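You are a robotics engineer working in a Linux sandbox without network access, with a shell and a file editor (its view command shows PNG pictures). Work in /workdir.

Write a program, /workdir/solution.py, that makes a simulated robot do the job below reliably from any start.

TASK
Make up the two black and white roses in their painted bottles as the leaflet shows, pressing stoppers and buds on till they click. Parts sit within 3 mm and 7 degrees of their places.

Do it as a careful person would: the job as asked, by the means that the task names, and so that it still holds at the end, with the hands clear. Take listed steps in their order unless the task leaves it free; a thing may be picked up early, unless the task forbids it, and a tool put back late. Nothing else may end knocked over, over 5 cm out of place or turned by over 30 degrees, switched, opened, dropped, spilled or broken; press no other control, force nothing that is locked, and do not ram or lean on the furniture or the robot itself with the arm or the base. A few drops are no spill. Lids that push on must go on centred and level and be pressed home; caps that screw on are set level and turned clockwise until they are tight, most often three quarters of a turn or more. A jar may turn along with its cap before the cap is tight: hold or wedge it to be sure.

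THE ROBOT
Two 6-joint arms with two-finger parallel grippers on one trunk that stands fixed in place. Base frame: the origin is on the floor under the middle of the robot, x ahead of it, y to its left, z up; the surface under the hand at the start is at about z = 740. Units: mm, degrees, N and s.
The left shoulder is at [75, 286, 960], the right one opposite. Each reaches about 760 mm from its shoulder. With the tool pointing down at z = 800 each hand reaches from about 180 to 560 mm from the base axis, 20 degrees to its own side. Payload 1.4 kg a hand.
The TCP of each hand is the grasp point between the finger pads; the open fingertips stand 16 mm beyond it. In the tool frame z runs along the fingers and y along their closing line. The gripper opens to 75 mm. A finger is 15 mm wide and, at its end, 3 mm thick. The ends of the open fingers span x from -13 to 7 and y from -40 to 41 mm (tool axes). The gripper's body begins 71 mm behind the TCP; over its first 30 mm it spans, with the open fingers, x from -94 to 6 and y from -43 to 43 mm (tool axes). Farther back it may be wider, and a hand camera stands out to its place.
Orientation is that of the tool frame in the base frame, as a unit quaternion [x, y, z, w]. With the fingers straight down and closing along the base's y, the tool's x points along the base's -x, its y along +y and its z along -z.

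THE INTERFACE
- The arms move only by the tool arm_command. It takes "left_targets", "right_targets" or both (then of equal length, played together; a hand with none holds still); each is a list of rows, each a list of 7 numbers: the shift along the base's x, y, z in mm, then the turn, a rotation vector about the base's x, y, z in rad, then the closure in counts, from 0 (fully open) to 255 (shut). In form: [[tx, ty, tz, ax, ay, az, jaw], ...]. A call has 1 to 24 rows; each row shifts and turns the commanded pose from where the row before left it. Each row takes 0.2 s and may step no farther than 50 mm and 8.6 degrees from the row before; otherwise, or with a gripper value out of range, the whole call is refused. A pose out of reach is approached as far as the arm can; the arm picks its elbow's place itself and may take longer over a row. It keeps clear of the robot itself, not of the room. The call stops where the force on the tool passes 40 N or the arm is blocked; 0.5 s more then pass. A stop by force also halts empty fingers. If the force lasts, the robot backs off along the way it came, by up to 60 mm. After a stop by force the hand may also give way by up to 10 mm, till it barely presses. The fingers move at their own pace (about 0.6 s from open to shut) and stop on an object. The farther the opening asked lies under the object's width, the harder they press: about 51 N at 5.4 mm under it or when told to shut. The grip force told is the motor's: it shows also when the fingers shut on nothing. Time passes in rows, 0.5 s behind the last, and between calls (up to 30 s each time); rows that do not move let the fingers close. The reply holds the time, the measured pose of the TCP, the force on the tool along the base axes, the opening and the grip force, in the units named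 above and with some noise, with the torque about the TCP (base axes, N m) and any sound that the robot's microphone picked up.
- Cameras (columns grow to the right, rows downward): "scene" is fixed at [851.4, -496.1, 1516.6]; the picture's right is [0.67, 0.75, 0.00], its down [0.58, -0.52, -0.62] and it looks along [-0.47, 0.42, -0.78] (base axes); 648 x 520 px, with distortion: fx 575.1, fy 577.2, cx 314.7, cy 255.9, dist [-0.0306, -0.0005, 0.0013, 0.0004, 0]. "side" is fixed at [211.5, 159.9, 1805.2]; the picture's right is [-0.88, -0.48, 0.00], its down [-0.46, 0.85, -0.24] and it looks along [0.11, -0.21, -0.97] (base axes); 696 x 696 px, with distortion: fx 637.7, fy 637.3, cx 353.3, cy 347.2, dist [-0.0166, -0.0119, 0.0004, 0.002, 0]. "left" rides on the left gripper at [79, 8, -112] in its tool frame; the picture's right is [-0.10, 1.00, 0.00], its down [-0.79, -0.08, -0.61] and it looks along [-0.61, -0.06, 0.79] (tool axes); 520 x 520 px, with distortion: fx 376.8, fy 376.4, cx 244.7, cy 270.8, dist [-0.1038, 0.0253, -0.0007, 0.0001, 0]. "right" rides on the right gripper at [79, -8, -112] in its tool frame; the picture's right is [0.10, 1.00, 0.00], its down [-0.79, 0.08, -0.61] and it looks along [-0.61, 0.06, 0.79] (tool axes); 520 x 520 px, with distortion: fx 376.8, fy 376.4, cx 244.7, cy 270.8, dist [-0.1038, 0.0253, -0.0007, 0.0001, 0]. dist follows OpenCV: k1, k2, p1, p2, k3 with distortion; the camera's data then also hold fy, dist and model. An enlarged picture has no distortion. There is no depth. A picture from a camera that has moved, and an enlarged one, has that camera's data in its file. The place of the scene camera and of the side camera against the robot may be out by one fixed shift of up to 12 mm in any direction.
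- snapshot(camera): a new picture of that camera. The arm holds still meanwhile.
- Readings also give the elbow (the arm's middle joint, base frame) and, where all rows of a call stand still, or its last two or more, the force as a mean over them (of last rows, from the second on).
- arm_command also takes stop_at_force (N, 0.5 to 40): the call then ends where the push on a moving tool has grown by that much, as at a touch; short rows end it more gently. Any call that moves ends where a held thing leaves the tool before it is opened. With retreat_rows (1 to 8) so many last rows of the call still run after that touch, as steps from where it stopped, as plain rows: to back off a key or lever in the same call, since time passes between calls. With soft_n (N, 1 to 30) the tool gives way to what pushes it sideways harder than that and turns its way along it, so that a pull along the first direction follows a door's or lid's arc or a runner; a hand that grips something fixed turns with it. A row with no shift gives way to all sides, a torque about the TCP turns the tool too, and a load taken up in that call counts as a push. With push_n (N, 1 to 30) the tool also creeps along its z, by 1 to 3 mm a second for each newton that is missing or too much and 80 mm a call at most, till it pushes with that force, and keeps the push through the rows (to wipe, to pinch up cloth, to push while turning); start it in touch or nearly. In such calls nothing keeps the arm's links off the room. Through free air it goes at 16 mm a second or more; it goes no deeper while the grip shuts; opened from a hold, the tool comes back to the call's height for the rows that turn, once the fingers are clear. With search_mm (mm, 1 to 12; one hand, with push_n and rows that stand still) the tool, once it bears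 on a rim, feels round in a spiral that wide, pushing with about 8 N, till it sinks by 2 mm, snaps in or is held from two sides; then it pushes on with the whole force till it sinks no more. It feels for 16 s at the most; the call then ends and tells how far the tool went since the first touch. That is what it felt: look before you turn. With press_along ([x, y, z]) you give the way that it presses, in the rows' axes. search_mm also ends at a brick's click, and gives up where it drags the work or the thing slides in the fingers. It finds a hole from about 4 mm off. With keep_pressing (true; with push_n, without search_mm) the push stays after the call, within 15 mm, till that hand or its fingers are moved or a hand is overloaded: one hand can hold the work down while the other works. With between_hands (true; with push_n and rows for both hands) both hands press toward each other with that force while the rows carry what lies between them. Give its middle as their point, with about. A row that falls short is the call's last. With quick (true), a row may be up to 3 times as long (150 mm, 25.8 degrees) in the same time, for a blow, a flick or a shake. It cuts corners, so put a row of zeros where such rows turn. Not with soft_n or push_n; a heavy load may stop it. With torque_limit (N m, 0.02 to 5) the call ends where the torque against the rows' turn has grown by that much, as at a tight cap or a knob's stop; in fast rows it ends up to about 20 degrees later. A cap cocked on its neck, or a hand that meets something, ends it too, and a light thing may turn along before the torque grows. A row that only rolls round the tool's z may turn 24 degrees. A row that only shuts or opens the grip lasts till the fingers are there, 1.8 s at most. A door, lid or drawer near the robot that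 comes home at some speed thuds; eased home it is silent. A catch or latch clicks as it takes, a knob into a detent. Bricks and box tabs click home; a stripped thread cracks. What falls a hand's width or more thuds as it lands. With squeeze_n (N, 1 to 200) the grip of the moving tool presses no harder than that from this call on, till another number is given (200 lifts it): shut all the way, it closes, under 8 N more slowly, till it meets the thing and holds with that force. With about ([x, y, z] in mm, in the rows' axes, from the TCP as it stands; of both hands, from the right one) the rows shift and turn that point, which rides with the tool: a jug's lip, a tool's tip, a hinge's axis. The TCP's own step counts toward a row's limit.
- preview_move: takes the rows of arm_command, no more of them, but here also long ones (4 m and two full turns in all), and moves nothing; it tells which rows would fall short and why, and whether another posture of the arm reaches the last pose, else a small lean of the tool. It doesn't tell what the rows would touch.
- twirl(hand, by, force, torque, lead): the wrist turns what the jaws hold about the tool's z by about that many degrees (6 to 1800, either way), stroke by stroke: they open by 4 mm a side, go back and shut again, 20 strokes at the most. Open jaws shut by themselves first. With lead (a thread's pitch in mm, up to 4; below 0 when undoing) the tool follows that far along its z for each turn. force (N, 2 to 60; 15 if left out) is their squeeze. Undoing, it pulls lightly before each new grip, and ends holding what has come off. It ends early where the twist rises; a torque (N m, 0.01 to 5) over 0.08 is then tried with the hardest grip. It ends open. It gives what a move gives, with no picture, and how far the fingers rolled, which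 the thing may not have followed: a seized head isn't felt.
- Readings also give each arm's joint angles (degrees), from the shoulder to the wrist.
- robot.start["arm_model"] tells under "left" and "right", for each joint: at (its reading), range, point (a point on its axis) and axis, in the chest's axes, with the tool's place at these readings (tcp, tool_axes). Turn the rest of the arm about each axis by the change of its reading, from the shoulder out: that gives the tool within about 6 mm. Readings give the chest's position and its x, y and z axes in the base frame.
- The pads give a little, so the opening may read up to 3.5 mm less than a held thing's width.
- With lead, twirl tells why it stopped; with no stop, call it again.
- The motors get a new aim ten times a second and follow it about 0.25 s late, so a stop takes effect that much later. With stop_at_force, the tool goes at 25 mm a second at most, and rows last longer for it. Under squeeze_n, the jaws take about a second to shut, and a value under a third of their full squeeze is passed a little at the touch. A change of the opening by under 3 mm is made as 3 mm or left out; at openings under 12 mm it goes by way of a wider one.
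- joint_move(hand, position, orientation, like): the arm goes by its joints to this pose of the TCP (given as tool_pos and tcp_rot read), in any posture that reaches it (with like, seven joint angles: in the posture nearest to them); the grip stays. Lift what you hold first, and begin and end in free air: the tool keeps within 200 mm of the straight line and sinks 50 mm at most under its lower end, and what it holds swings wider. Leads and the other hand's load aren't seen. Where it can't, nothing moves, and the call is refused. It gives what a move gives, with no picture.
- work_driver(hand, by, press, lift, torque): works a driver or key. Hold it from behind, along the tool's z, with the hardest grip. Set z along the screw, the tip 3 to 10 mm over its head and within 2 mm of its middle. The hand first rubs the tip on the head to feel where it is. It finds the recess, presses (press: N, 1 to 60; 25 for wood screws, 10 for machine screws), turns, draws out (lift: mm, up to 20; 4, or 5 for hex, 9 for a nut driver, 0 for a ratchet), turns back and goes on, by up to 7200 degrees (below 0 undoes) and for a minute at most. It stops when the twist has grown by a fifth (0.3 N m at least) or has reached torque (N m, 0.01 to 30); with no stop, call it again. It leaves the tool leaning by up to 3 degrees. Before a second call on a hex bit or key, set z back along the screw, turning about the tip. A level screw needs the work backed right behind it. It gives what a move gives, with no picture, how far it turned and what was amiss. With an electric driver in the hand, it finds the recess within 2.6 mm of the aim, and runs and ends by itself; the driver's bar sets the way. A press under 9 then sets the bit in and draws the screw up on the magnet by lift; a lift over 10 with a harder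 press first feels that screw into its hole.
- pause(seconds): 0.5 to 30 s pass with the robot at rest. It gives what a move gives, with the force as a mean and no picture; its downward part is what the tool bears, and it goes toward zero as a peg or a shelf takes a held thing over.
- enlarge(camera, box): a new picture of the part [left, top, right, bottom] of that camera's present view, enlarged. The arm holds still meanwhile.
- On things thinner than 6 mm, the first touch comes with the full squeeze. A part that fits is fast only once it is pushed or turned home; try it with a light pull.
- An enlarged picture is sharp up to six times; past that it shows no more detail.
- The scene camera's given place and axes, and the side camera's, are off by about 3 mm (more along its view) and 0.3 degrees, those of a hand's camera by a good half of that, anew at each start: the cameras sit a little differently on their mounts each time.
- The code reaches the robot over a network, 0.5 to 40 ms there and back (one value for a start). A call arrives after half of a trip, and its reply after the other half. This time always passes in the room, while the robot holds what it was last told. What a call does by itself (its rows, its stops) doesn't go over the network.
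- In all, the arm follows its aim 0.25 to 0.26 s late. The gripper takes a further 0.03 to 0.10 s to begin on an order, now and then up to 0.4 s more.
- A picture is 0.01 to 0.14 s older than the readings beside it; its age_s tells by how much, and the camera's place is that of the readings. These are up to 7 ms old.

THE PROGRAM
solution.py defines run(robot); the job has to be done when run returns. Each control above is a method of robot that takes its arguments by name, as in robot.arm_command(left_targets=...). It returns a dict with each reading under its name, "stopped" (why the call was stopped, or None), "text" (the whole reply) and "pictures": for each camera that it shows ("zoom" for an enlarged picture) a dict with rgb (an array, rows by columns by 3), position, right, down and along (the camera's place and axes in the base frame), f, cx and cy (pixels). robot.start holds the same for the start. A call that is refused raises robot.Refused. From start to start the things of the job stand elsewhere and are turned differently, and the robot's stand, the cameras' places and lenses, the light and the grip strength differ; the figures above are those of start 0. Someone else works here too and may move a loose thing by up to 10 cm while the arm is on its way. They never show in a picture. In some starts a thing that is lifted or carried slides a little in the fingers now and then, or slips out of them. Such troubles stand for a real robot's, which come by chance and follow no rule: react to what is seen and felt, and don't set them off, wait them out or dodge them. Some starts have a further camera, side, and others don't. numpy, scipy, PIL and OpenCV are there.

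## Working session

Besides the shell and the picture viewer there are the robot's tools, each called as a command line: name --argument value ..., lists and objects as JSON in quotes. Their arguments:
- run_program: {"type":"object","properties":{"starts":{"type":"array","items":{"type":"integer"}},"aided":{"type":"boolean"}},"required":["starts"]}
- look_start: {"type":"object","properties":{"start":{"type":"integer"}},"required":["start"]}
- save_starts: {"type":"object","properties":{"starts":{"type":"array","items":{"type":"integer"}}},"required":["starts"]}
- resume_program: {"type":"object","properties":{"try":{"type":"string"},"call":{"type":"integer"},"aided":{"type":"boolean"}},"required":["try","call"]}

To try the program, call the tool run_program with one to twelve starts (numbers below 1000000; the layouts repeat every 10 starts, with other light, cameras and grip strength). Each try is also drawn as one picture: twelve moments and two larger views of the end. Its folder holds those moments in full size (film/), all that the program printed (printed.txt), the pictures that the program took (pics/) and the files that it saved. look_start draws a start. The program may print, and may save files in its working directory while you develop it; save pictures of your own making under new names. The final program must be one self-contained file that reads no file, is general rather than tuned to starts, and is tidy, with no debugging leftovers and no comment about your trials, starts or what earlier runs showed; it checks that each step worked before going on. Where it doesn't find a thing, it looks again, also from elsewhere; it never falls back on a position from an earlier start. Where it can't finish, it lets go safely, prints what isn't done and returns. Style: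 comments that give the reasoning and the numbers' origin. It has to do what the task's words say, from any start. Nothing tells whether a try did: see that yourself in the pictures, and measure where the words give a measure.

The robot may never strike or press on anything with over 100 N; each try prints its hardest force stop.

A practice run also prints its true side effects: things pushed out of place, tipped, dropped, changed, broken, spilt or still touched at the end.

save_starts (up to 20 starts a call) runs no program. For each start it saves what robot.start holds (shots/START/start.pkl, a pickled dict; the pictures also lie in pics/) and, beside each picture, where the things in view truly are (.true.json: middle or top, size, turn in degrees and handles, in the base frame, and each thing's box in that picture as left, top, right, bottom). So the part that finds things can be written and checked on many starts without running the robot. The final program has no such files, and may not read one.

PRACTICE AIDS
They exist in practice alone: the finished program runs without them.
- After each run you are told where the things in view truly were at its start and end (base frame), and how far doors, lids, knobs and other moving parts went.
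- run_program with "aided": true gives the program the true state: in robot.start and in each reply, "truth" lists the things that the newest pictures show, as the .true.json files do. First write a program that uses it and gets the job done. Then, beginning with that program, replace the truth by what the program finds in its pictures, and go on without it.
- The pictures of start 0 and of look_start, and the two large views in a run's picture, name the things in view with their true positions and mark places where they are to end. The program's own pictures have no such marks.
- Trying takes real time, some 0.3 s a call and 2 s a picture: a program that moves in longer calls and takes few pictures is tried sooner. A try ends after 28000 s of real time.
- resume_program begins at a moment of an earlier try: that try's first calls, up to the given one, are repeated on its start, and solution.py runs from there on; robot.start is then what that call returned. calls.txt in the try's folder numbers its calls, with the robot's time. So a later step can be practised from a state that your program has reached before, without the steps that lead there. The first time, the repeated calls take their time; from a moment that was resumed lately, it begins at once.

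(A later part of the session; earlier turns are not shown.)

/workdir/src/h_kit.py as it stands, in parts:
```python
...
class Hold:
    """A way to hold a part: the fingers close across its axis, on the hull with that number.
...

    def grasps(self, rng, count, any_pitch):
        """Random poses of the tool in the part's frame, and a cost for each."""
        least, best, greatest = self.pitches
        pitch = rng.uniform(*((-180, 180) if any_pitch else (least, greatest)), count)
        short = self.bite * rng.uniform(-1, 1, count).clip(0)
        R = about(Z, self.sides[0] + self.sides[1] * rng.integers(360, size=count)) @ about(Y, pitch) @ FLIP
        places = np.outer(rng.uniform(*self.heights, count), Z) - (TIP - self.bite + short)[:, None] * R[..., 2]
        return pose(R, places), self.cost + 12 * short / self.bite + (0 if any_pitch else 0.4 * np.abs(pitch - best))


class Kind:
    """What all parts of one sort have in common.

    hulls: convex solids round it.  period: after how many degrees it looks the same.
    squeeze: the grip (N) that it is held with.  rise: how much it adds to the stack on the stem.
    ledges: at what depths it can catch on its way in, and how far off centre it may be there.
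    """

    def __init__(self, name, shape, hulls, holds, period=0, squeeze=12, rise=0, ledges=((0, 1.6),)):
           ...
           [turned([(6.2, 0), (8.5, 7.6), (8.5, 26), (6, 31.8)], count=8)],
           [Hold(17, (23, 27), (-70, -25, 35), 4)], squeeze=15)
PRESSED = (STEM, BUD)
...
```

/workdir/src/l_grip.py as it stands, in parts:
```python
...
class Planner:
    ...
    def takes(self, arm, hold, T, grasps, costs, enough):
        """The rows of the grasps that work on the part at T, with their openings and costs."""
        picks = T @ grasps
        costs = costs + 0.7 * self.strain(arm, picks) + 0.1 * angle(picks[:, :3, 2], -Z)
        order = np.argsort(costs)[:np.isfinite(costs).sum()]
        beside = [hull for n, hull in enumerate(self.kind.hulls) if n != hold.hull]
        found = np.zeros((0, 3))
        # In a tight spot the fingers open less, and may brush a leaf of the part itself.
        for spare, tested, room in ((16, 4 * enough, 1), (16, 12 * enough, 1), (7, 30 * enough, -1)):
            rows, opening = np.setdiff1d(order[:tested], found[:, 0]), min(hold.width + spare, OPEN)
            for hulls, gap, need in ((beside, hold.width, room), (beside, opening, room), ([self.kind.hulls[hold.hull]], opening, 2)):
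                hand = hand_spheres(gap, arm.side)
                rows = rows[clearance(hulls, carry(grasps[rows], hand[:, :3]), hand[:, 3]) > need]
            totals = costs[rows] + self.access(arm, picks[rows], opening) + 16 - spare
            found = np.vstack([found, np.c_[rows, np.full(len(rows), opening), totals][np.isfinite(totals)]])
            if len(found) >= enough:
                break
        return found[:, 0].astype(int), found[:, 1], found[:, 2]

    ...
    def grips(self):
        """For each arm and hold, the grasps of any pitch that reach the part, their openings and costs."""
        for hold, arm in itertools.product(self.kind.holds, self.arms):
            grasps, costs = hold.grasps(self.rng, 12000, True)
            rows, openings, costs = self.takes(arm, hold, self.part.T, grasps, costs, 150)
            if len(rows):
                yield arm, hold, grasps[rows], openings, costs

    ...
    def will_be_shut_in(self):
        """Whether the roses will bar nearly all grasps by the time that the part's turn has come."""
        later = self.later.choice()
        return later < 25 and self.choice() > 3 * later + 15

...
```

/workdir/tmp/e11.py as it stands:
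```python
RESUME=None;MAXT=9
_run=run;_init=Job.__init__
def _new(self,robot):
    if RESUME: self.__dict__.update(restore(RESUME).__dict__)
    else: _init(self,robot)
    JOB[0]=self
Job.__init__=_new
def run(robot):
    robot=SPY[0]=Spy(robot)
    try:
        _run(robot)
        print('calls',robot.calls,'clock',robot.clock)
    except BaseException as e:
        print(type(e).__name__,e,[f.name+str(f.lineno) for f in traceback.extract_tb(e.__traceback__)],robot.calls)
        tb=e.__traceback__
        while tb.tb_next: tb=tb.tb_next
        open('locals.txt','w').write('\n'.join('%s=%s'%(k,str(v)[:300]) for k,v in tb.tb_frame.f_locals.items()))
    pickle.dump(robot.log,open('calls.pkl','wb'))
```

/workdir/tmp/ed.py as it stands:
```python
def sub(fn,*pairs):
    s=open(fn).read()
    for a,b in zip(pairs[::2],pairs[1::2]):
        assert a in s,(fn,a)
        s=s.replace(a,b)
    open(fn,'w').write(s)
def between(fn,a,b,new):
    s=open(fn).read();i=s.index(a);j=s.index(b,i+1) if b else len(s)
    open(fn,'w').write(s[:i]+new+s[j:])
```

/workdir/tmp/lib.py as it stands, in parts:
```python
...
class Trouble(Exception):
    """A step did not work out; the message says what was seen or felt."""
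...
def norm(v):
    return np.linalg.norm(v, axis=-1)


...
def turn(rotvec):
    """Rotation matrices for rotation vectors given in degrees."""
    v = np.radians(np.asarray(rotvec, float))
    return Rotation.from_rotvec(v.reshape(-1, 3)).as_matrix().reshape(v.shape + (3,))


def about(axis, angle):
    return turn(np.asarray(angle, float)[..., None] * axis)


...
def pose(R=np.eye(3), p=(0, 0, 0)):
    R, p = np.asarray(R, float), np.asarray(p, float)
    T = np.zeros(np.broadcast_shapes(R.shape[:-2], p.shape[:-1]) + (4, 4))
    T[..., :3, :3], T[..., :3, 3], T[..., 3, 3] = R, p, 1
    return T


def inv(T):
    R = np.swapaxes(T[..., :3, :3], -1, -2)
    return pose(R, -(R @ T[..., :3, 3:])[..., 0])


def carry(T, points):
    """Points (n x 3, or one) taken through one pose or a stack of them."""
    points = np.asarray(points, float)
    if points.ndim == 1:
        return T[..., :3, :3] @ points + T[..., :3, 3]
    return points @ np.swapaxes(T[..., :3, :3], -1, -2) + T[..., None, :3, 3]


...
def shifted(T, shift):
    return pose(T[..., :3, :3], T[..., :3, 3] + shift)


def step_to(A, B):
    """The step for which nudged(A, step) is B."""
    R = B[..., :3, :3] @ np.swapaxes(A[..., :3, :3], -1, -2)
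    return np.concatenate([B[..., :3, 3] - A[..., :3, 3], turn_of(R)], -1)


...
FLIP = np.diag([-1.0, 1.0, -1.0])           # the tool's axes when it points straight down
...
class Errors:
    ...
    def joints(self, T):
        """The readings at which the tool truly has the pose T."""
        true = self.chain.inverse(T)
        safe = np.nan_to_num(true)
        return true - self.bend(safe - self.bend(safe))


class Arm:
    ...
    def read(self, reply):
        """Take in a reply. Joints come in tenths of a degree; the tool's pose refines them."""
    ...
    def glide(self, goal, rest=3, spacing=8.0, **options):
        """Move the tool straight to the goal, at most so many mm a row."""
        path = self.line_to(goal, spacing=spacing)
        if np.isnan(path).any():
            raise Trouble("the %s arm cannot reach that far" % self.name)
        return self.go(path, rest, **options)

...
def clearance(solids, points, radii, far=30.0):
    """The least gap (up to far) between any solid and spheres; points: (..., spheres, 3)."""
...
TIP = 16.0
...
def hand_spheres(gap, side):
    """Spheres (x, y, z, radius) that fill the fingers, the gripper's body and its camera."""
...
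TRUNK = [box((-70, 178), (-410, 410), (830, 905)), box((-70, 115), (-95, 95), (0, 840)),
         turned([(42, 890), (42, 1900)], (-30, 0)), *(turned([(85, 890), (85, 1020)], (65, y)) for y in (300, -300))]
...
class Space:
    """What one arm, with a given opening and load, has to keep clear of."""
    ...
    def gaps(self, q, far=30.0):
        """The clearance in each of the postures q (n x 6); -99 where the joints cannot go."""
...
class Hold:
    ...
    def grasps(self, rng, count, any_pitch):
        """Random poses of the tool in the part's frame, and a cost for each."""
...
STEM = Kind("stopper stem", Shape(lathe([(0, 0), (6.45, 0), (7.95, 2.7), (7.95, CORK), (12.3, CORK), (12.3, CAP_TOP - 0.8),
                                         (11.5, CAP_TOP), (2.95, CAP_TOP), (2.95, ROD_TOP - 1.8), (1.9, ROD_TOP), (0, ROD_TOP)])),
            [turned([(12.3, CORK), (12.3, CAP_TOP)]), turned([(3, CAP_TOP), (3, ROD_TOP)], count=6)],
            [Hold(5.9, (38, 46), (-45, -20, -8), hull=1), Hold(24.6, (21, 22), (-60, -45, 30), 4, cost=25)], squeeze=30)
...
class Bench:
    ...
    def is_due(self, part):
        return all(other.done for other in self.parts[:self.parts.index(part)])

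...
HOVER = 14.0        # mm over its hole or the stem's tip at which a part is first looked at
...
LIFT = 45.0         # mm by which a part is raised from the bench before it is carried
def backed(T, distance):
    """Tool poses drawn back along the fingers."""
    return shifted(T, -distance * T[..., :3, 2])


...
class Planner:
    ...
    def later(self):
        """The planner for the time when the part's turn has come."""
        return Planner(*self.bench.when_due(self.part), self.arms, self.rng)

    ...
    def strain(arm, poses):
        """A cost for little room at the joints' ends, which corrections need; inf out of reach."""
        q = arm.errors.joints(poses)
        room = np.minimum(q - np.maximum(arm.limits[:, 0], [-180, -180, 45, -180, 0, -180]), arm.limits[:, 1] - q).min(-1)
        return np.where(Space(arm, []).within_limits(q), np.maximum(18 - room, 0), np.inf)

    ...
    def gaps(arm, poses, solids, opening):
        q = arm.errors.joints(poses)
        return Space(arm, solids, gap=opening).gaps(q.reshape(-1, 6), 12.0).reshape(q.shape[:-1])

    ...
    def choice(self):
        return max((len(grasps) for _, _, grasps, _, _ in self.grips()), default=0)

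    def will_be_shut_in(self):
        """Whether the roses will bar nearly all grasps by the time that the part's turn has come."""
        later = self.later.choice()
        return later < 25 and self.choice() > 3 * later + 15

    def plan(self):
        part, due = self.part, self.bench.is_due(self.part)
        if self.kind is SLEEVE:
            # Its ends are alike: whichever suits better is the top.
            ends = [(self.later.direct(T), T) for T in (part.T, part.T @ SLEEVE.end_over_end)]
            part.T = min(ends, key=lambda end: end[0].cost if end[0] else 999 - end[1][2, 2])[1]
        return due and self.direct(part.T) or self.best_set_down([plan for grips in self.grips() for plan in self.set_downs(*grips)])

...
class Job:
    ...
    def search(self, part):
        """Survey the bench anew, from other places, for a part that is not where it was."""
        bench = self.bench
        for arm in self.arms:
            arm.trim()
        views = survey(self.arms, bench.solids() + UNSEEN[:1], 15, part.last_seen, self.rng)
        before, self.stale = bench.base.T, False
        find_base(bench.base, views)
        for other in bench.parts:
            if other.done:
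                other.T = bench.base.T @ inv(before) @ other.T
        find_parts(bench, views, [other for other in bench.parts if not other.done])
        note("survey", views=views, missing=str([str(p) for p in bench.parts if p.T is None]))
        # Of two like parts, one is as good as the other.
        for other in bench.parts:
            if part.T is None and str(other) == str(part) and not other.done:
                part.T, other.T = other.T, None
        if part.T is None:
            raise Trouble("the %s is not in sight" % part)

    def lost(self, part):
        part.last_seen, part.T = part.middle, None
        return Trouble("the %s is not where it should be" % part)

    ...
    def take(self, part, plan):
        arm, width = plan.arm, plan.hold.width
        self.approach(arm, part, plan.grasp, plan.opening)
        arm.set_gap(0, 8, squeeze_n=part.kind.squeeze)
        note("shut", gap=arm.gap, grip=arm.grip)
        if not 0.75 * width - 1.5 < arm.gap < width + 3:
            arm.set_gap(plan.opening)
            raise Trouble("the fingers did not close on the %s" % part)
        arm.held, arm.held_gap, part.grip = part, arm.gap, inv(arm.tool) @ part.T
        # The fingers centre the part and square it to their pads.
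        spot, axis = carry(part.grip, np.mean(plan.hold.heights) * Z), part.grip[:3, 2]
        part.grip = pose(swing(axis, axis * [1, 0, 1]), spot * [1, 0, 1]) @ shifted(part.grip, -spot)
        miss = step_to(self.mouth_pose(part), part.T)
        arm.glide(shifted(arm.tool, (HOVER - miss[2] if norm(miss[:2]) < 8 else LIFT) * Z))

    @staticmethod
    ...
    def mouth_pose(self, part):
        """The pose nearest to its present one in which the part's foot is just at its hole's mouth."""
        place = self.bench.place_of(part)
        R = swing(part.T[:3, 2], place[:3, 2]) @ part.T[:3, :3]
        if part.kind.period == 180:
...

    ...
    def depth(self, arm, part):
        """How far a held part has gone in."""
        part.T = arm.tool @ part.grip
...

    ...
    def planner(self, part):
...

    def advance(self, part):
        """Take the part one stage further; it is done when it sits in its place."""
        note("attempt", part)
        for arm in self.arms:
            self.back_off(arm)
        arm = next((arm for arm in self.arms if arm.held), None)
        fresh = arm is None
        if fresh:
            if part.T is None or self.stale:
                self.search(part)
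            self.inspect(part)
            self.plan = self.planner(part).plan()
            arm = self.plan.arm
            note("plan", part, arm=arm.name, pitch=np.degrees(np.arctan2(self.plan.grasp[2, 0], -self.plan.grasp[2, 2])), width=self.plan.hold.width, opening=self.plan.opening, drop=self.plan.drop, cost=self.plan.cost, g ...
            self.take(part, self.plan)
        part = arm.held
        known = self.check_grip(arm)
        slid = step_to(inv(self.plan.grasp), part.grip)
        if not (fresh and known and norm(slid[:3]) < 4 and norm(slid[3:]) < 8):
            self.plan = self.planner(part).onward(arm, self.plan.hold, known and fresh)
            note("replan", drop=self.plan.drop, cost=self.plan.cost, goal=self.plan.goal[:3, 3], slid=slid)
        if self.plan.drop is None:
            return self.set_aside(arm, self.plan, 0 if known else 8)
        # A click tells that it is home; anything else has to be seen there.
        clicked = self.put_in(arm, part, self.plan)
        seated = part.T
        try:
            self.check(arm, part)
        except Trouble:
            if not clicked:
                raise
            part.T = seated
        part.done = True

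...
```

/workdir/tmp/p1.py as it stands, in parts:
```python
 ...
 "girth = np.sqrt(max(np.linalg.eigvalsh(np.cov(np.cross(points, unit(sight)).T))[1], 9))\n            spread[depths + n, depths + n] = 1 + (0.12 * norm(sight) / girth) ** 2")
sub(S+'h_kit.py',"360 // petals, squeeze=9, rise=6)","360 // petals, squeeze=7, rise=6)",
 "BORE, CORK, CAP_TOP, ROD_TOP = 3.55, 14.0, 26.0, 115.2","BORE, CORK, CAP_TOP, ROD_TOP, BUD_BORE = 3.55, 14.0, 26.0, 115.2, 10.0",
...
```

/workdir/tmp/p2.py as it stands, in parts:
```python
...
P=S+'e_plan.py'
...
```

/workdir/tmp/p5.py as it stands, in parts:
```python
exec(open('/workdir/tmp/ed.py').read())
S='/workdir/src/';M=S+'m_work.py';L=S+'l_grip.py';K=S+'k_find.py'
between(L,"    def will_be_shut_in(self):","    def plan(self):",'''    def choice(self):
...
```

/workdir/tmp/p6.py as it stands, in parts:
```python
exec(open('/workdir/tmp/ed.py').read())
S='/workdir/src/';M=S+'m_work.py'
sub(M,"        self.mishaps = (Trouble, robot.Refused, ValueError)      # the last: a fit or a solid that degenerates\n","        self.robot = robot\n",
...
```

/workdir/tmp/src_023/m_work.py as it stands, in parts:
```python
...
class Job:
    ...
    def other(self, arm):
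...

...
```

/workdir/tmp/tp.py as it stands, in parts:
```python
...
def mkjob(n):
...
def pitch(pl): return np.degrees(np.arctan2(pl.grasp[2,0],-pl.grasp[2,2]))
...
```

```bash
cd /workdir; cat > tmp/p7.py <<'EOF'
exec(open('/workdir/tmp/ed.py').read())
S='/workdir/src/';M=S+'m_work.py'
between(M,"        # Of two like parts, one is as good as the other.","    def lost(","        return part.T is not None\n\n")
sub(M,'''for a part that is not where it was."""''','''for a part that is not where it was. True if found."""''',
'''            if part.T is None or self.stale:
                self.search(part)
''','''            if (part.T is None or self.stale) and not self.search(part):
                raise Trouble("the %s is not in sight" % part)
''','''        # A click tells that it is home; anything else has to be seen there.
''','','''            if not clicked:
                raise
''','''            # A click tells that it is home. So does its lying nowhere about, if the petals hide it.
            if not clicked and (part.T is not None or part.host.kind is not STEM or self.search(part)):
                raise
''','''        miss = step_to(self.mouth_pose(part), part.T)
        arm.glide(shifted(arm.tool, (HOVER - miss[2] if norm(miss[:2]) < 8 else LIFT) * Z))
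''','''        # One that did not sit right in its place has to come all the way out of it.
        inside = self.bench.is_due(part) and norm(step_to(self.mouth_pose(part), part.T)[:2]) < 8
        arm.glide(shifted(arm.tool, (HOVER + self.depth(arm, part) if inside else LIFT) * Z))
''')
EOF
python3 tmp/p7.py; ./build.sh tmp/spy.py tmp/e11.py; python3 tmp/lint.py tmp/lib.py | grep -v -E "note|unused local"; cd tmp; cat > t1.py <<'EOF'
from tp import *
job=mkjob(30);b=job.bench
print([str(p) for p in b.parts[1:] if job.planner(p).will_be_shut_in()])
p=b.parts[-3];pl=job.planner(p).plan();print(pl.drop,pl.goal[:3,3],pitch(pl),pl.cost)
EOF
python3 t1.py
```

```text
undefined traceback in persist
unused globals ['run']
unknown attrs ['Refused', '__traceback__', 'arm_command', 'enlarge', 'equations', 'extract_tb', 'joint_move', 'lineno', 'snapshot', 'start']
unused attrs ['__str__']
long lines [1279, 1290, 1291, 1374, 1378, 1411, 1626, 1641, 1724, 1749, 1779, 1825, 2112, 2121, 2228]
[]
None [ 474.29 -306.66  757.09] 76.01226743078672 24.398046047659314
```

```bash
cd /workdir/tmp; cat > t1.py <<'EOF'
from tp import *
for n,ks in ((30,(-3,-2)),(38,(9,)),(35,(7,)),(33,(5,1)),(32,(1,))):
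  job=mkjob(n);b=job.bench
  for k in ks:
    p=b.parts[k];print(n,p,p.middle,p.T[:3,2],[(job.planner(p).choice(),job.planner(p).later.choice()) for _ in range(3)])
EOF
python3 t1.py
```

```text
30 black small cup [264.77  52.85 751.72] [-0.85 -0.03  0.52] [(10, 0), (15, 0), (15, 0)]
30 black bud [322.69 175.33 757.33] [-0.68 -0.73 -0.04] [(1, 0), (2, 0), (0, 1)]
38 green calyx [264.71 128.85 747.92] [-0.73  0.47  0.5 ] [(1, 2), (3, 3), (3, 3)]
35 green sleeve [324.99 272.68 745.62] [-1.   -0.01  0.  ] [(22, 17), (24, 25), (22, 24)]
33 green leaf sprig [654.98 150.45 749.87] [ 0.93 -0.2   0.31] [(0, 2), (4, 1), (1, 2)]
33 pink bottle [729.43 284.87 797.55] [-0.  0.  1.] [(7, 9), (8, 5), (5, 7)]
32 pink bottle [643.45 207.27 762.68] [ 1.   -0.04  0.  ] [(10, 9), (9, 14), (7, 3)]
```

```bash
cd /workdir/tmp; cat > t1.py <<'EOF'
from tp import *
for n,k in ((30,-3),(30,-2),(38,9),(33,5),(33,1),(32,1),(35,7)):
    job=mkjob(n);b=job.bench
    p=b.parts[k];P=job.planner(p)
    if k!=-3:P=P.later
    print(n,p,p.middle,p.T[:3,2],'rel',carry(inv(b.board),p.middle))
    for hold,arm in itertools.product(p.kind.holds,job.arms):
        g,c=hold.grasps(job.rng,20000,True);picks=p.T@g
        ok=np.isfinite(P.strain(arm,picks));g,picks=g[ok],picks[ok]
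        if not len(g): continue
        op=hold.width+7
        h=P.gaps(arm,picks,P.floors,op);ok=h>-1;g,picks,h=g[ok],picks[ok],h[ok]
        if not len(g): print('  ',arm.name,'floor none');continue
        way=np.stack([backed(picks,d) for d in (0,8,20,45,70)]+[shifted(picks,d*Z) for d in(20,LIFT)])
        r=P.gaps(arm,way,P.things,op)
        hand=hand_spheres(op,arm.side);own=clearance([p.kind.hulls[hold.hull]],carry(g,hand[:,:3]),hand[:,3])
        bs=clearance([x for i,x in enumerate(p.kind.hulls) if i!=hold.hull],carry(g,hand[:,:3]),hand[:,3])
        m=np.minimum(np.minimum(h-.5,r.min(0)-1),np.minimum(own-2,bs+1));o=np.argsort(-m)[:3]
        print('  ',arm.name,'n',len(g),'floor ok',(h>.5).sum(),'room ok',((h>.5)&(r.min(0)>1)).sum(),'all',(m>0).sum(),'>-1',(m>-1).sum())
        for i in o:
            who=min(P.things+TRUNK,key=lambda s:Space(arm,[s] if s not in TRUNK else [],gap=op).gaps(arm.errors.joints(way[r[:,i].argmin(),i][None]))[0]+(0.01 if s not in TRUNK else 0))
            print('      pitch %d h %.1f own %.1f bs %.1f'%(np.degrees(np.arctan2(g[i,2,0],-g[i,2,2])),h[i],own[i],bs[i]),'r',r[:,i].round(1),'dir',picks[i,:3,2].round(1),who.low.round(),who.high.round())
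EOF
python3 t1.py
```

```text
30 black small cup [264.77  52.85 751.72] [-0.85 -0.03  0.52] rel [-153.44   53.77    3.17]
   left n 165 floor ok 140 room ok 20 all 20 >-1 28
      pitch 77 h 4.5 own 3.4 bs 30.0 r [ 5.6  3.1 12.  12.  12.  10.8 12. ] dir [-0.3  0.3 -0.9] [373. -95. 749.] [465.  97. 777.]
      pitch 76 h 2.5 own 3.3 bs 30.0 r [ 7.   5.2 12.  12.  12.   7.  12. ] dir [-0.3  0.3 -0.9] [373. -95. 749.] [465.  97. 777.]
      pitch 76 h 1.8 own 3.3 bs 30.0 r [ 7.1  5.2 12.  12.  12.   7.1 12. ] dir [-0.3  0.3 -0.9] [373. -95. 749.] [465.  97. 777.]
   right n 109 floor ok 77 room ok 16 all 16 >-1 23
      pitch 77 h 4.1 own 3.3 bs 30.0 r [ 4.1  6.4  9.8 12.  12.   4.1 12. ] dir [-0.3  0.4 -0.9] [ -70. -410.  830.] [178. 410. 905.]
      pitch 80 h 2.1 own 3.3 bs 30.0 r [ 5.1  2.3  6.7 12.  12.   9.  12. ] dir [-0.4  0.3 -0.9] [373. -95. 749.] [465.  97. 777.]
      pitch 79 h 2.5 own 3.3 bs 30.0 r [ 2.1  6.7  3.6 12.  12.   8.9 12. ] dir [-0.3  0.4 -0.9] [373. -95. 749.] [465.  97. 777.]
30 black bud [322.69 175.33 757.33] [-0.68 -0.73 -0.04] rel [-93.93 175.49   8.66]
   left n 924 floor ok 646 room ok 0 all 0 >-1 3
      pitch 106 h 1.0 own 3.2 bs 30.0 r [ 0.7  7.7 12.   9.7 12.  12.  12. ] dir [ 0.1 -0.5 -0.9] [327. 156. 749.] [335. 163. 761.]
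      pitch 113 h 1.7 own 3.2 bs 30.0 r [ 0.6  5.8 12.  12.  12.  12.  12. ] dir [-0.  -0.5 -0.9] [327. 156. 749.] [335. 163. 761.]
      pitch 116 h 1.2 own 3.2 bs 30.0 r [ 0.2  5.2 12.  12.  12.  12.  12. ] dir [-0.1 -0.5 -0.9] [327. 156. 749.] [335. 163. 761.]
   right n 183 floor ok 115 room ok 0 all 0 >-1 0
      pitch 70 h 4.9 own 4.1 bs 30.0 r [-1.3  3.3 12.   8.2  1.1 12.  12. ] dir [ 0.3  0.2 -0.9] [327. 156. 749.] [335. 163. 761.]
      pitch 75 h 4.7 own 4.0 bs 30.0 r [-1.3  2.9 12.  12.  10.3 12.  12. ] dir [ 0.2  0.2 -1. ] [327. 156. 749.] [335. 163. 761.]
      pitch 77 h 5.4 own 3.8 bs 30.0 r [-1.4  2.5 12.  12.  12.  12.  12. ] dir [ 0.1  0.2 -1. ] [327. 156. 749.] [335. 163. 761.]
38 green calyx [264.71 128.85 747.92] [-0.73  0.47  0.5 ] rel [-148.22   83.69   -0.67]
   left n 23 floor ok 1 room ok 1 all 1 >-1 11
      pitch 75 h 0.9 own 3.5 bs 30.0 r [ 4.4  8.3  6.3 12.  11.9  9.9 12. ] dir [-0.2  0.2 -1. ] [378.  20. 762.] [382.  70. 802.]
      pitch 71 h 0.4 own 3.5 bs 30.0 r [ 4.5  5.5  6.9 11.8 12.   4.5 12. ] dir [-0.1  0.2 -1. ] [ -70. -410.  830.] [178. 410. 905.]
      pitch 78 h 0.2 own 3.5 bs 30.0 r [ 0.8  4.7  4.3  4.3  1.4  8.8 12. ] dir [-0.2  0.2 -0.9] [378.  20. 762.] [382.  70. 802.]
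   right n 33 floor ok 0 room ok 0 all 0 >-1 8
      pitch -80 h 0.4 own 3.5 bs 30.0 r [ 7.9  9.9 10.4  3.3  6.2  7.9  7.9] dir [-0.2  0.2 -0.9] [410.  60. 892.] [431.  92. 917.]
      pitch 74 h 0.4 own 3.5 bs 30.0 r [ 2.5  3.9  5.9  5.8  3.1  2.5 12. ] dir [-0.2  0.2 -1. ] [ -70. -410.  830.] [178. 410. 905.]
      pitch -76 h 0.1 own 3.5 bs 30.0 r [ 1.5  3.   5.3 10.1 12.   1.5  1.5] dir [-0.2  0.2 -1. ] [ -70. -410.  830.] [178. 410. 905.]
33 green leaf sprig [654.98 150.45 749.87] [ 0.93 -0.2   0.31] rel [180.46 115.27   0.78]
   left n 107 floor ok 75 room ok 30 all 0 >-1 6
      pitch -105 h 3.8 own 3.5 bs -1.9 r [ 5.7 12.  12.  12.  12.  12.  12. ] dir [ 0.5 -0.3 -0.8] [532. 215. 749.] [544. 228. 777.]
      pitch -113 h 3.9 own 3.2 bs -1.9 r [ 2.   5.8 10.5 12.  12.   5.9 12. ] dir [ 0.6 -0.2 -0.7] [476. 194. 749.] [484. 201. 761.]
      pitch -108 h 6.6 own 3.3 bs -1.9 r [ 7.1 10.4 12.  12.  12.  12.  12. ] dir [ 0.6 -0.1 -0.8] [532. 215. 749.] [544. 228. 777.]
   right floor none
   left n 118 floor ok 90 room ok 19 all 3 >-1 11
      pitch -111 h 5.2 own 3.4 bs 0.1 r [ 5.1  8.6 12.  12.  12.  12.  12. ] dir [ 0.6 -0.1 -0.8] [532. 215. 749.] [544. 228. 777.]
      pitch -108 h 4.3 own 3.2 bs -0.7 r [12. 12. 12. 12. 12. 12. 12.] dir [ 0.6 -0.  -0.8] [532. 215. 749.] [544. 228. 777.]
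      pitch -106 h 4.8 own 3.4 bs -0.8 r [ 3.7 10.1 12.  12.  12.  12.  12. ] dir [ 0.5 -0.3 -0.8] [532. 215. 749.] [544. 228. 777.]
   right floor none
33 pink bottle [729.43 284.87 797.55] [-0.  0.  1.] rel [253.47 250.52  48.35]
   left n 120 floor ok 108 room ok 14 all 14 >-1 17
      pitch -59 h 4.8 own 3.8 bs 14.8 r [ 4.2  6.   8.1 12.  12.   8.9 12. ] dir [ 0.7  0.5 -0.5] [ 694. -192.  740.] [ 868.  238. 1010.]
      pitch -55 h 5.9 own 3.9 bs 9.7 r [ 4.4  6.7  2.8  3.3 12.   9.5 12. ] dir [ 0.7  0.4 -0.6] [532. 215. 749.] [544. 228. 777.]
      pitch -51 h 12.0 own 3.5 bs 14.2 r [12.  11.4 12.  12.  12.  12.  12. ] dir [ 0.7 -0.3 -0.6] [477. 309. 749.] [533. 365. 776.]
32 pink bottle [643.45 207.27 762.68] [ 1.   -0.04  0.  ] rel [239.93 208.62  13.01]
   left n 250 floor ok 214 room ok 20 all 20 >-1 34
      pitch -123 h 3.4 own 4.0 bs 30.0 r [12. 12. 12. 12. 12. 12. 12.] dir [ 0.6  0.5 -0.7] [445. 133. 748.] [489. 177. 775.]
      pitch -125 h 3.3 own 3.6 bs 25.7 r [ 6.4  8.6 11.8 12.  12.   6.4  6.3] dir [ 0.6  0.3 -0.8] [500. 236. 778.] [506. 241. 867.]
      pitch -127 h 10.2 own 3.9 bs 30.0 r [ 2.6  7.3 12.  12.  12.   2.6  2.6] dir [ 0.6  0.1 -0.8] [500. 236. 778.] [506. 241. 867.]
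35 green sleeve [324.99 272.68 745.62] [-1.   -0.01  0.  ] rel [-154.14  227.27   -2.63]
   left n 112 floor ok 46 room ok 40 all 40 >-1 71
      pitch 96 h 2.6 own 3.9 bs 30.0 r [12. 12. 12. 12. 12. 12. 12.] dir [-0.1 -0.1 -1. ] [434. 291. 750.] [464. 322. 775.]
      pitch 91 h 3.2 own 3.9 bs 30.0 r [12. 12. 12. 12. 12. 12. 12.] dir [-0.  -0.1 -1. ] [389. 282. 748.] [397. 289. 760.]
      pitch 103 h 2.4 own 3.5 bs 30.0 r [ 9.5 12.  12.  12.  12.  12.  12. ] dir [-0.2 -0.  -1. ] [434. 291. 750.] [464. 322. 775.]
   right n 1 floor ok 0 room ok 0 all 0 >-1 0
      pitch -90 h -0.5 own 3.5 bs 30.0 r [-1.6  1.9  4.   8.3 12.   9.5 12. ] dir [-0.   0.5 -0.9] [301. 194. 739.] [341. 237. 779.]
   left n 34 floor ok 9 room ok 8 all 8 >-1 18
      pitch 83 h 1.9 own 3.4 bs 30.0 r [12.  12.  11.4  8.5  7.4 12.  12. ] dir [ 0.1  0.1 -1. ] [ -70. -410.  830.] [178. 410. 905.]
      pitch 86 h 1.9 own 3.5 bs 30.0 r [12. 12. 12. 12. 12. 12. 12.] dir [ 0.1 -0.  -1. ] [301. 194. 739.] [341. 237. 779.]
      pitch 85 h 1.8 own 3.5 bs 30.0 r [12. 12. 12. 12. 12. 12. 12.] dir [ 0.1 -0.  -1. ] [ -70. -410.  830.] [178. 410. 905.]
   right n 6 floor ok 0 room ok 0 all 0 >-1 1
      pitch -74 h -0.3 own 3.4 bs 30.0 r [ 1.7  5.   1.9 10.3  3.7  7.1 12. ] dir [ 0.3  0.4 -0.9] [301. 194. 739.] [341. 237. 779.]
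      pitch -80 h -0.5 own 3.3 bs 30.0 r [ 1.8  5.   7.2 11.7 12.  12.  12. ] dir [ 0.2  0.4 -0.9] [301. 194. 739.] [341. 237. 779.]
      pitch -84 h -0.6 own 3.5 bs 30.0 r [-2.   2.3  4.3  7.9 12.  10.6 12. ] dir [ 0.1  0.5 -0.9] [301. 194. 739.] [341. 237. 779.]
```

```bash
cd /workdir; cat > tmp/p8.py <<'EOF'
exec(open('/workdir/tmp/ed.py').read())
S='/workdir/src/';M=S+'m_work.py';L=S+'l_grip.py';H=S+'h_kit.py'
between(H,"    def grasps(self, rng, count, any_pitch):","class Kind:",'''    def grasps(self, rng, count, anyhow):
        """Random poses of the tool in the part's frame, and a cost for each. To be moved only, it may be
        taken anyhow: at any pitch, and so much askew that it turns a little as the fingers shut."""
        least, best, greatest = self.pitches
        pitch = rng.uniform(*((-180, 180) if anyhow else (least, greatest)), count)
        skew = rng.normal(size=(count, 3)) * 7 * anyhow * rng.integers(2, size=(count, 1))
        short = self.bite * rng.uniform(-1, 1, count).clip(0)
        R = turn(skew) @ about(Z, self.sides[0] + self.sides[1] * rng.integers(360, size=count)) @ about(Y, pitch) @ FLIP
        places = np.outer(rng.uniform(*self.heights, count), Z) - (TIP - self.bite + short)[:, None] * R[..., 2]
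        return pose(R, places), self.cost + 12 * short / self.bite + (norm(skew) if anyhow else 0.4 * np.abs(pitch - best))


''')
sub(H,"[Hold(17, (23, 27), (-70, -25, 35), 4)], squeeze=15)","[Hold(17, (23, 27), (-70, -25, 35), 4), Hold(17, (9, 23), (-70, -25, 35), cost=25)], squeeze=15)")
sub(L,"(7, 30 * enough, -1)","(7, 40 * enough, -1)","hold.grasps(self.rng, 12000, True)","hold.grasps(self.rng, 30000, True)",
"return later < 25 and self.choice() > 3 * later + 15","return later < 25 and self.choice() > 3 * later + 10")
EOF
python3 tmp/p8.py; ./build.sh tmp/spy.py tmp/e11.py; cd tmp;  cat > t1.py <<'EOF'
from tp import *
for n,ks in ((30,(-3,-2)),(38,(9,)),(35,(7,0)),(33,(5,1)),(32,(1,))):
  job=mkjob(n);b=job.bench
  for k in ks:
    t=time.time();p=b.parts[k];print(n,p,p.middle,p.T[:3,2],[(job.planner(p).choice(),job.planner(p).later.choice()) for _ in range(2)],time.time()-t)
EOF
python3 t1.py
```

```text
30 black small cup [264.77  52.85 751.72] [-0.85 -0.03  0.52] [(26, 0), (46, 1)] 14.56154727935791
30 black bud [322.69 175.33 757.33] [-0.68 -0.73 -0.04] [(48, 61), (62, 67)] 26.78487801551819
38 green calyx [264.71 128.85 747.92] [-0.73  0.47  0.5 ] [(10, 6), (7, 4)] 8.463733196258545
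35 green sleeve [324.99 272.68 745.62] [-1.   -0.01  0.  ] [(48, 47), (37, 45)] 14.179185152053833
35 black name plate [599.56  46.11 770.69] [ 0.02 -0.01  1.  ] [(102, 79), (72, 60)] 16.710958003997803
33 green leaf sprig [654.98 150.45 749.87] [ 0.93 -0.2   0.31] [(3, 3), (5, 3)] 6.458013296127319
33 pink bottle [729.43 284.87 797.55] [-0.  0.  1.] [(28, 15), (23, 16)] 4.14074182510376
32 pink bottle [643.45 207.27 762.68] [ 1.   -0.04  0.  ] [(27, 26), (21, 29)] 5.620612859725952
```

```bash
cd /workdir; cat > tmp/p9.py <<'EOF'
exec(open('/workdir/tmp/ed.py').read())
S='/workdir/src/';M=S+'m_work.py';L=S+'l_grip.py';H=S+'h_kit.py'
sub(L,"(7, 40 * enough, -1)","(7, 40 * enough, -2)",
"""        later = self.later.choice()
""","""        if norm(self.part.middle - self.bench.base.middle) > 230:
            return False
        later = self.later.choice()
""")
EOF
python3 tmp/p9.py; ./build.sh tmp/spy.py tmp/e11.py; cd tmp; (python3 tp.py 30 31 32 33 34 > o1.txt 2>&1 &) ; python3 tp.py 35 36 37 38 39; sleep 30; cat o1.txt
```

```text
35 37s l-44$55 l-31$10 r-24$7 l-20$7 r-27$10 l-31$19 r-53$21 l93(t90)>l-64$49 r-35$14 l-29$16 r-42$32 l-32$13 r-36$15 r-53$34 r-36$22 l-30$22 l-38$25 l-65$29 l98(t89)>l-68$28 r-67$36 r-100(t89)>r-65$28
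36 19s r-30$12 l-25$7 r-24$7 l-19$6 r-20$6 l-27$8 r-26$10 l-25$7 r-25$8 l-24$14 r-18$10 r-36$15 r-29$11 l-26$17 r-27$18 r-36$24 r-20$18 l-99(t89)>l-69$28 l-55$33 r-69$37 r-64$50
37 27s r-24$9 l-32$12 r-25$7 l-22$8 r-20$6 l-50$18 r-34$12 l-31$11 r-24$10 r-26$26 r-15$8 r-29$12 l-44$19 r-31$20 r-77(t65)>r-44$25 r-32$22 r-20$16 l-54$26 l-68$30 r-66$54 r-87(t89)>r-69$29
38 36s l-24$8 l-107(t90)>l-66$33 r-24$7 l-19$6 r-19$6 l-28$9 r-27$12 l-24$7 r-27$8 l72(t59)>l25$46 r-26$17 r-47$20 l-28$11 l-20$14 r-88(t65)>r-48$25 r-42$29 l-30$22 l-66$82 l92(t89)>l-68$31 r-66$29 r-67$27
39 39s r-39$16 l-31$10 r-25$7 l-26$10 r-20$7 l-45$29 r-28$11 l-35$13 r-27$8 l-35$21 r-25$14 r-41$18 l-46$20 l-36$22 r-37$23 r-40$28 r-33$23 l84(t89)>l-67$31 l-89(t89)>l-62$41 r-65$41 r100(t89)>r-67$31
30 39s l-31$11 l-83(t90)>l-59$25 r-31$11 l-20$6 r-20$6 l-28$8 r-28$17 l-27$9 r-29$11 l-22$13 r-22$12 r-37$15 l-37$16 l-23$16 r-22$15 r-37$26 [NONE black small cup ] l88(t89)>l-61$32 l-60$30 r-85(t89)>r-63$27 l-62$47
31 28s r-43$49 l-25$7 r-25$7 l-19$6 r-20$6 l-38$13 r-32$14 l-28$9 r-27$11 l-25$15 r-20$12 r-40$17 l-40$17 r-54$34 r-22$17 r-42$28 r-27$22 l-68$31 l92(t89)>l-68$28 r-62$75 r-69$30
32 25s r-28$12 l-119(t90)>r-68$31 r-96(t90)>r-59$25 l-19$6 r-19$6 l-32$14 r-28$17 l-25$9 r-24$7 l-20$11 r-17$8 r-36$15 l-30$21 l-24$16 r-24$16 l-23$19 r-19$21 l-68$31 l-66$29 r-68$28 r-69$33
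33 56s l-39$16 l-52$31 r-25$7 l-20$6 r-23$8 l-113(t75)>l-113(t75)>l-54$31 r-35$12 l-29$9 r-34$11 l-28$16 r-31$16 r-48$21 l-38$16 l54(t65)>l-46$24 r-36$22 l-30$21 l-43$37 l-67$62 l-62$45 r-116(t89)>r-64$27 r45(t0)>r-33$11
34 34s r-26$9 l-25$7 r-25$7 l-25$9 r-19$6 r-39$34 r-28$9 r-30$10 r-24$7 l-35$19 r-18$11 r-34$14 r-40$20 l-35$22 r-20$14 r-35$25 r-40$27 l-68$49 l87(t89)>l-63$31 r-100(t89)>r-69$38 r-58$34
```

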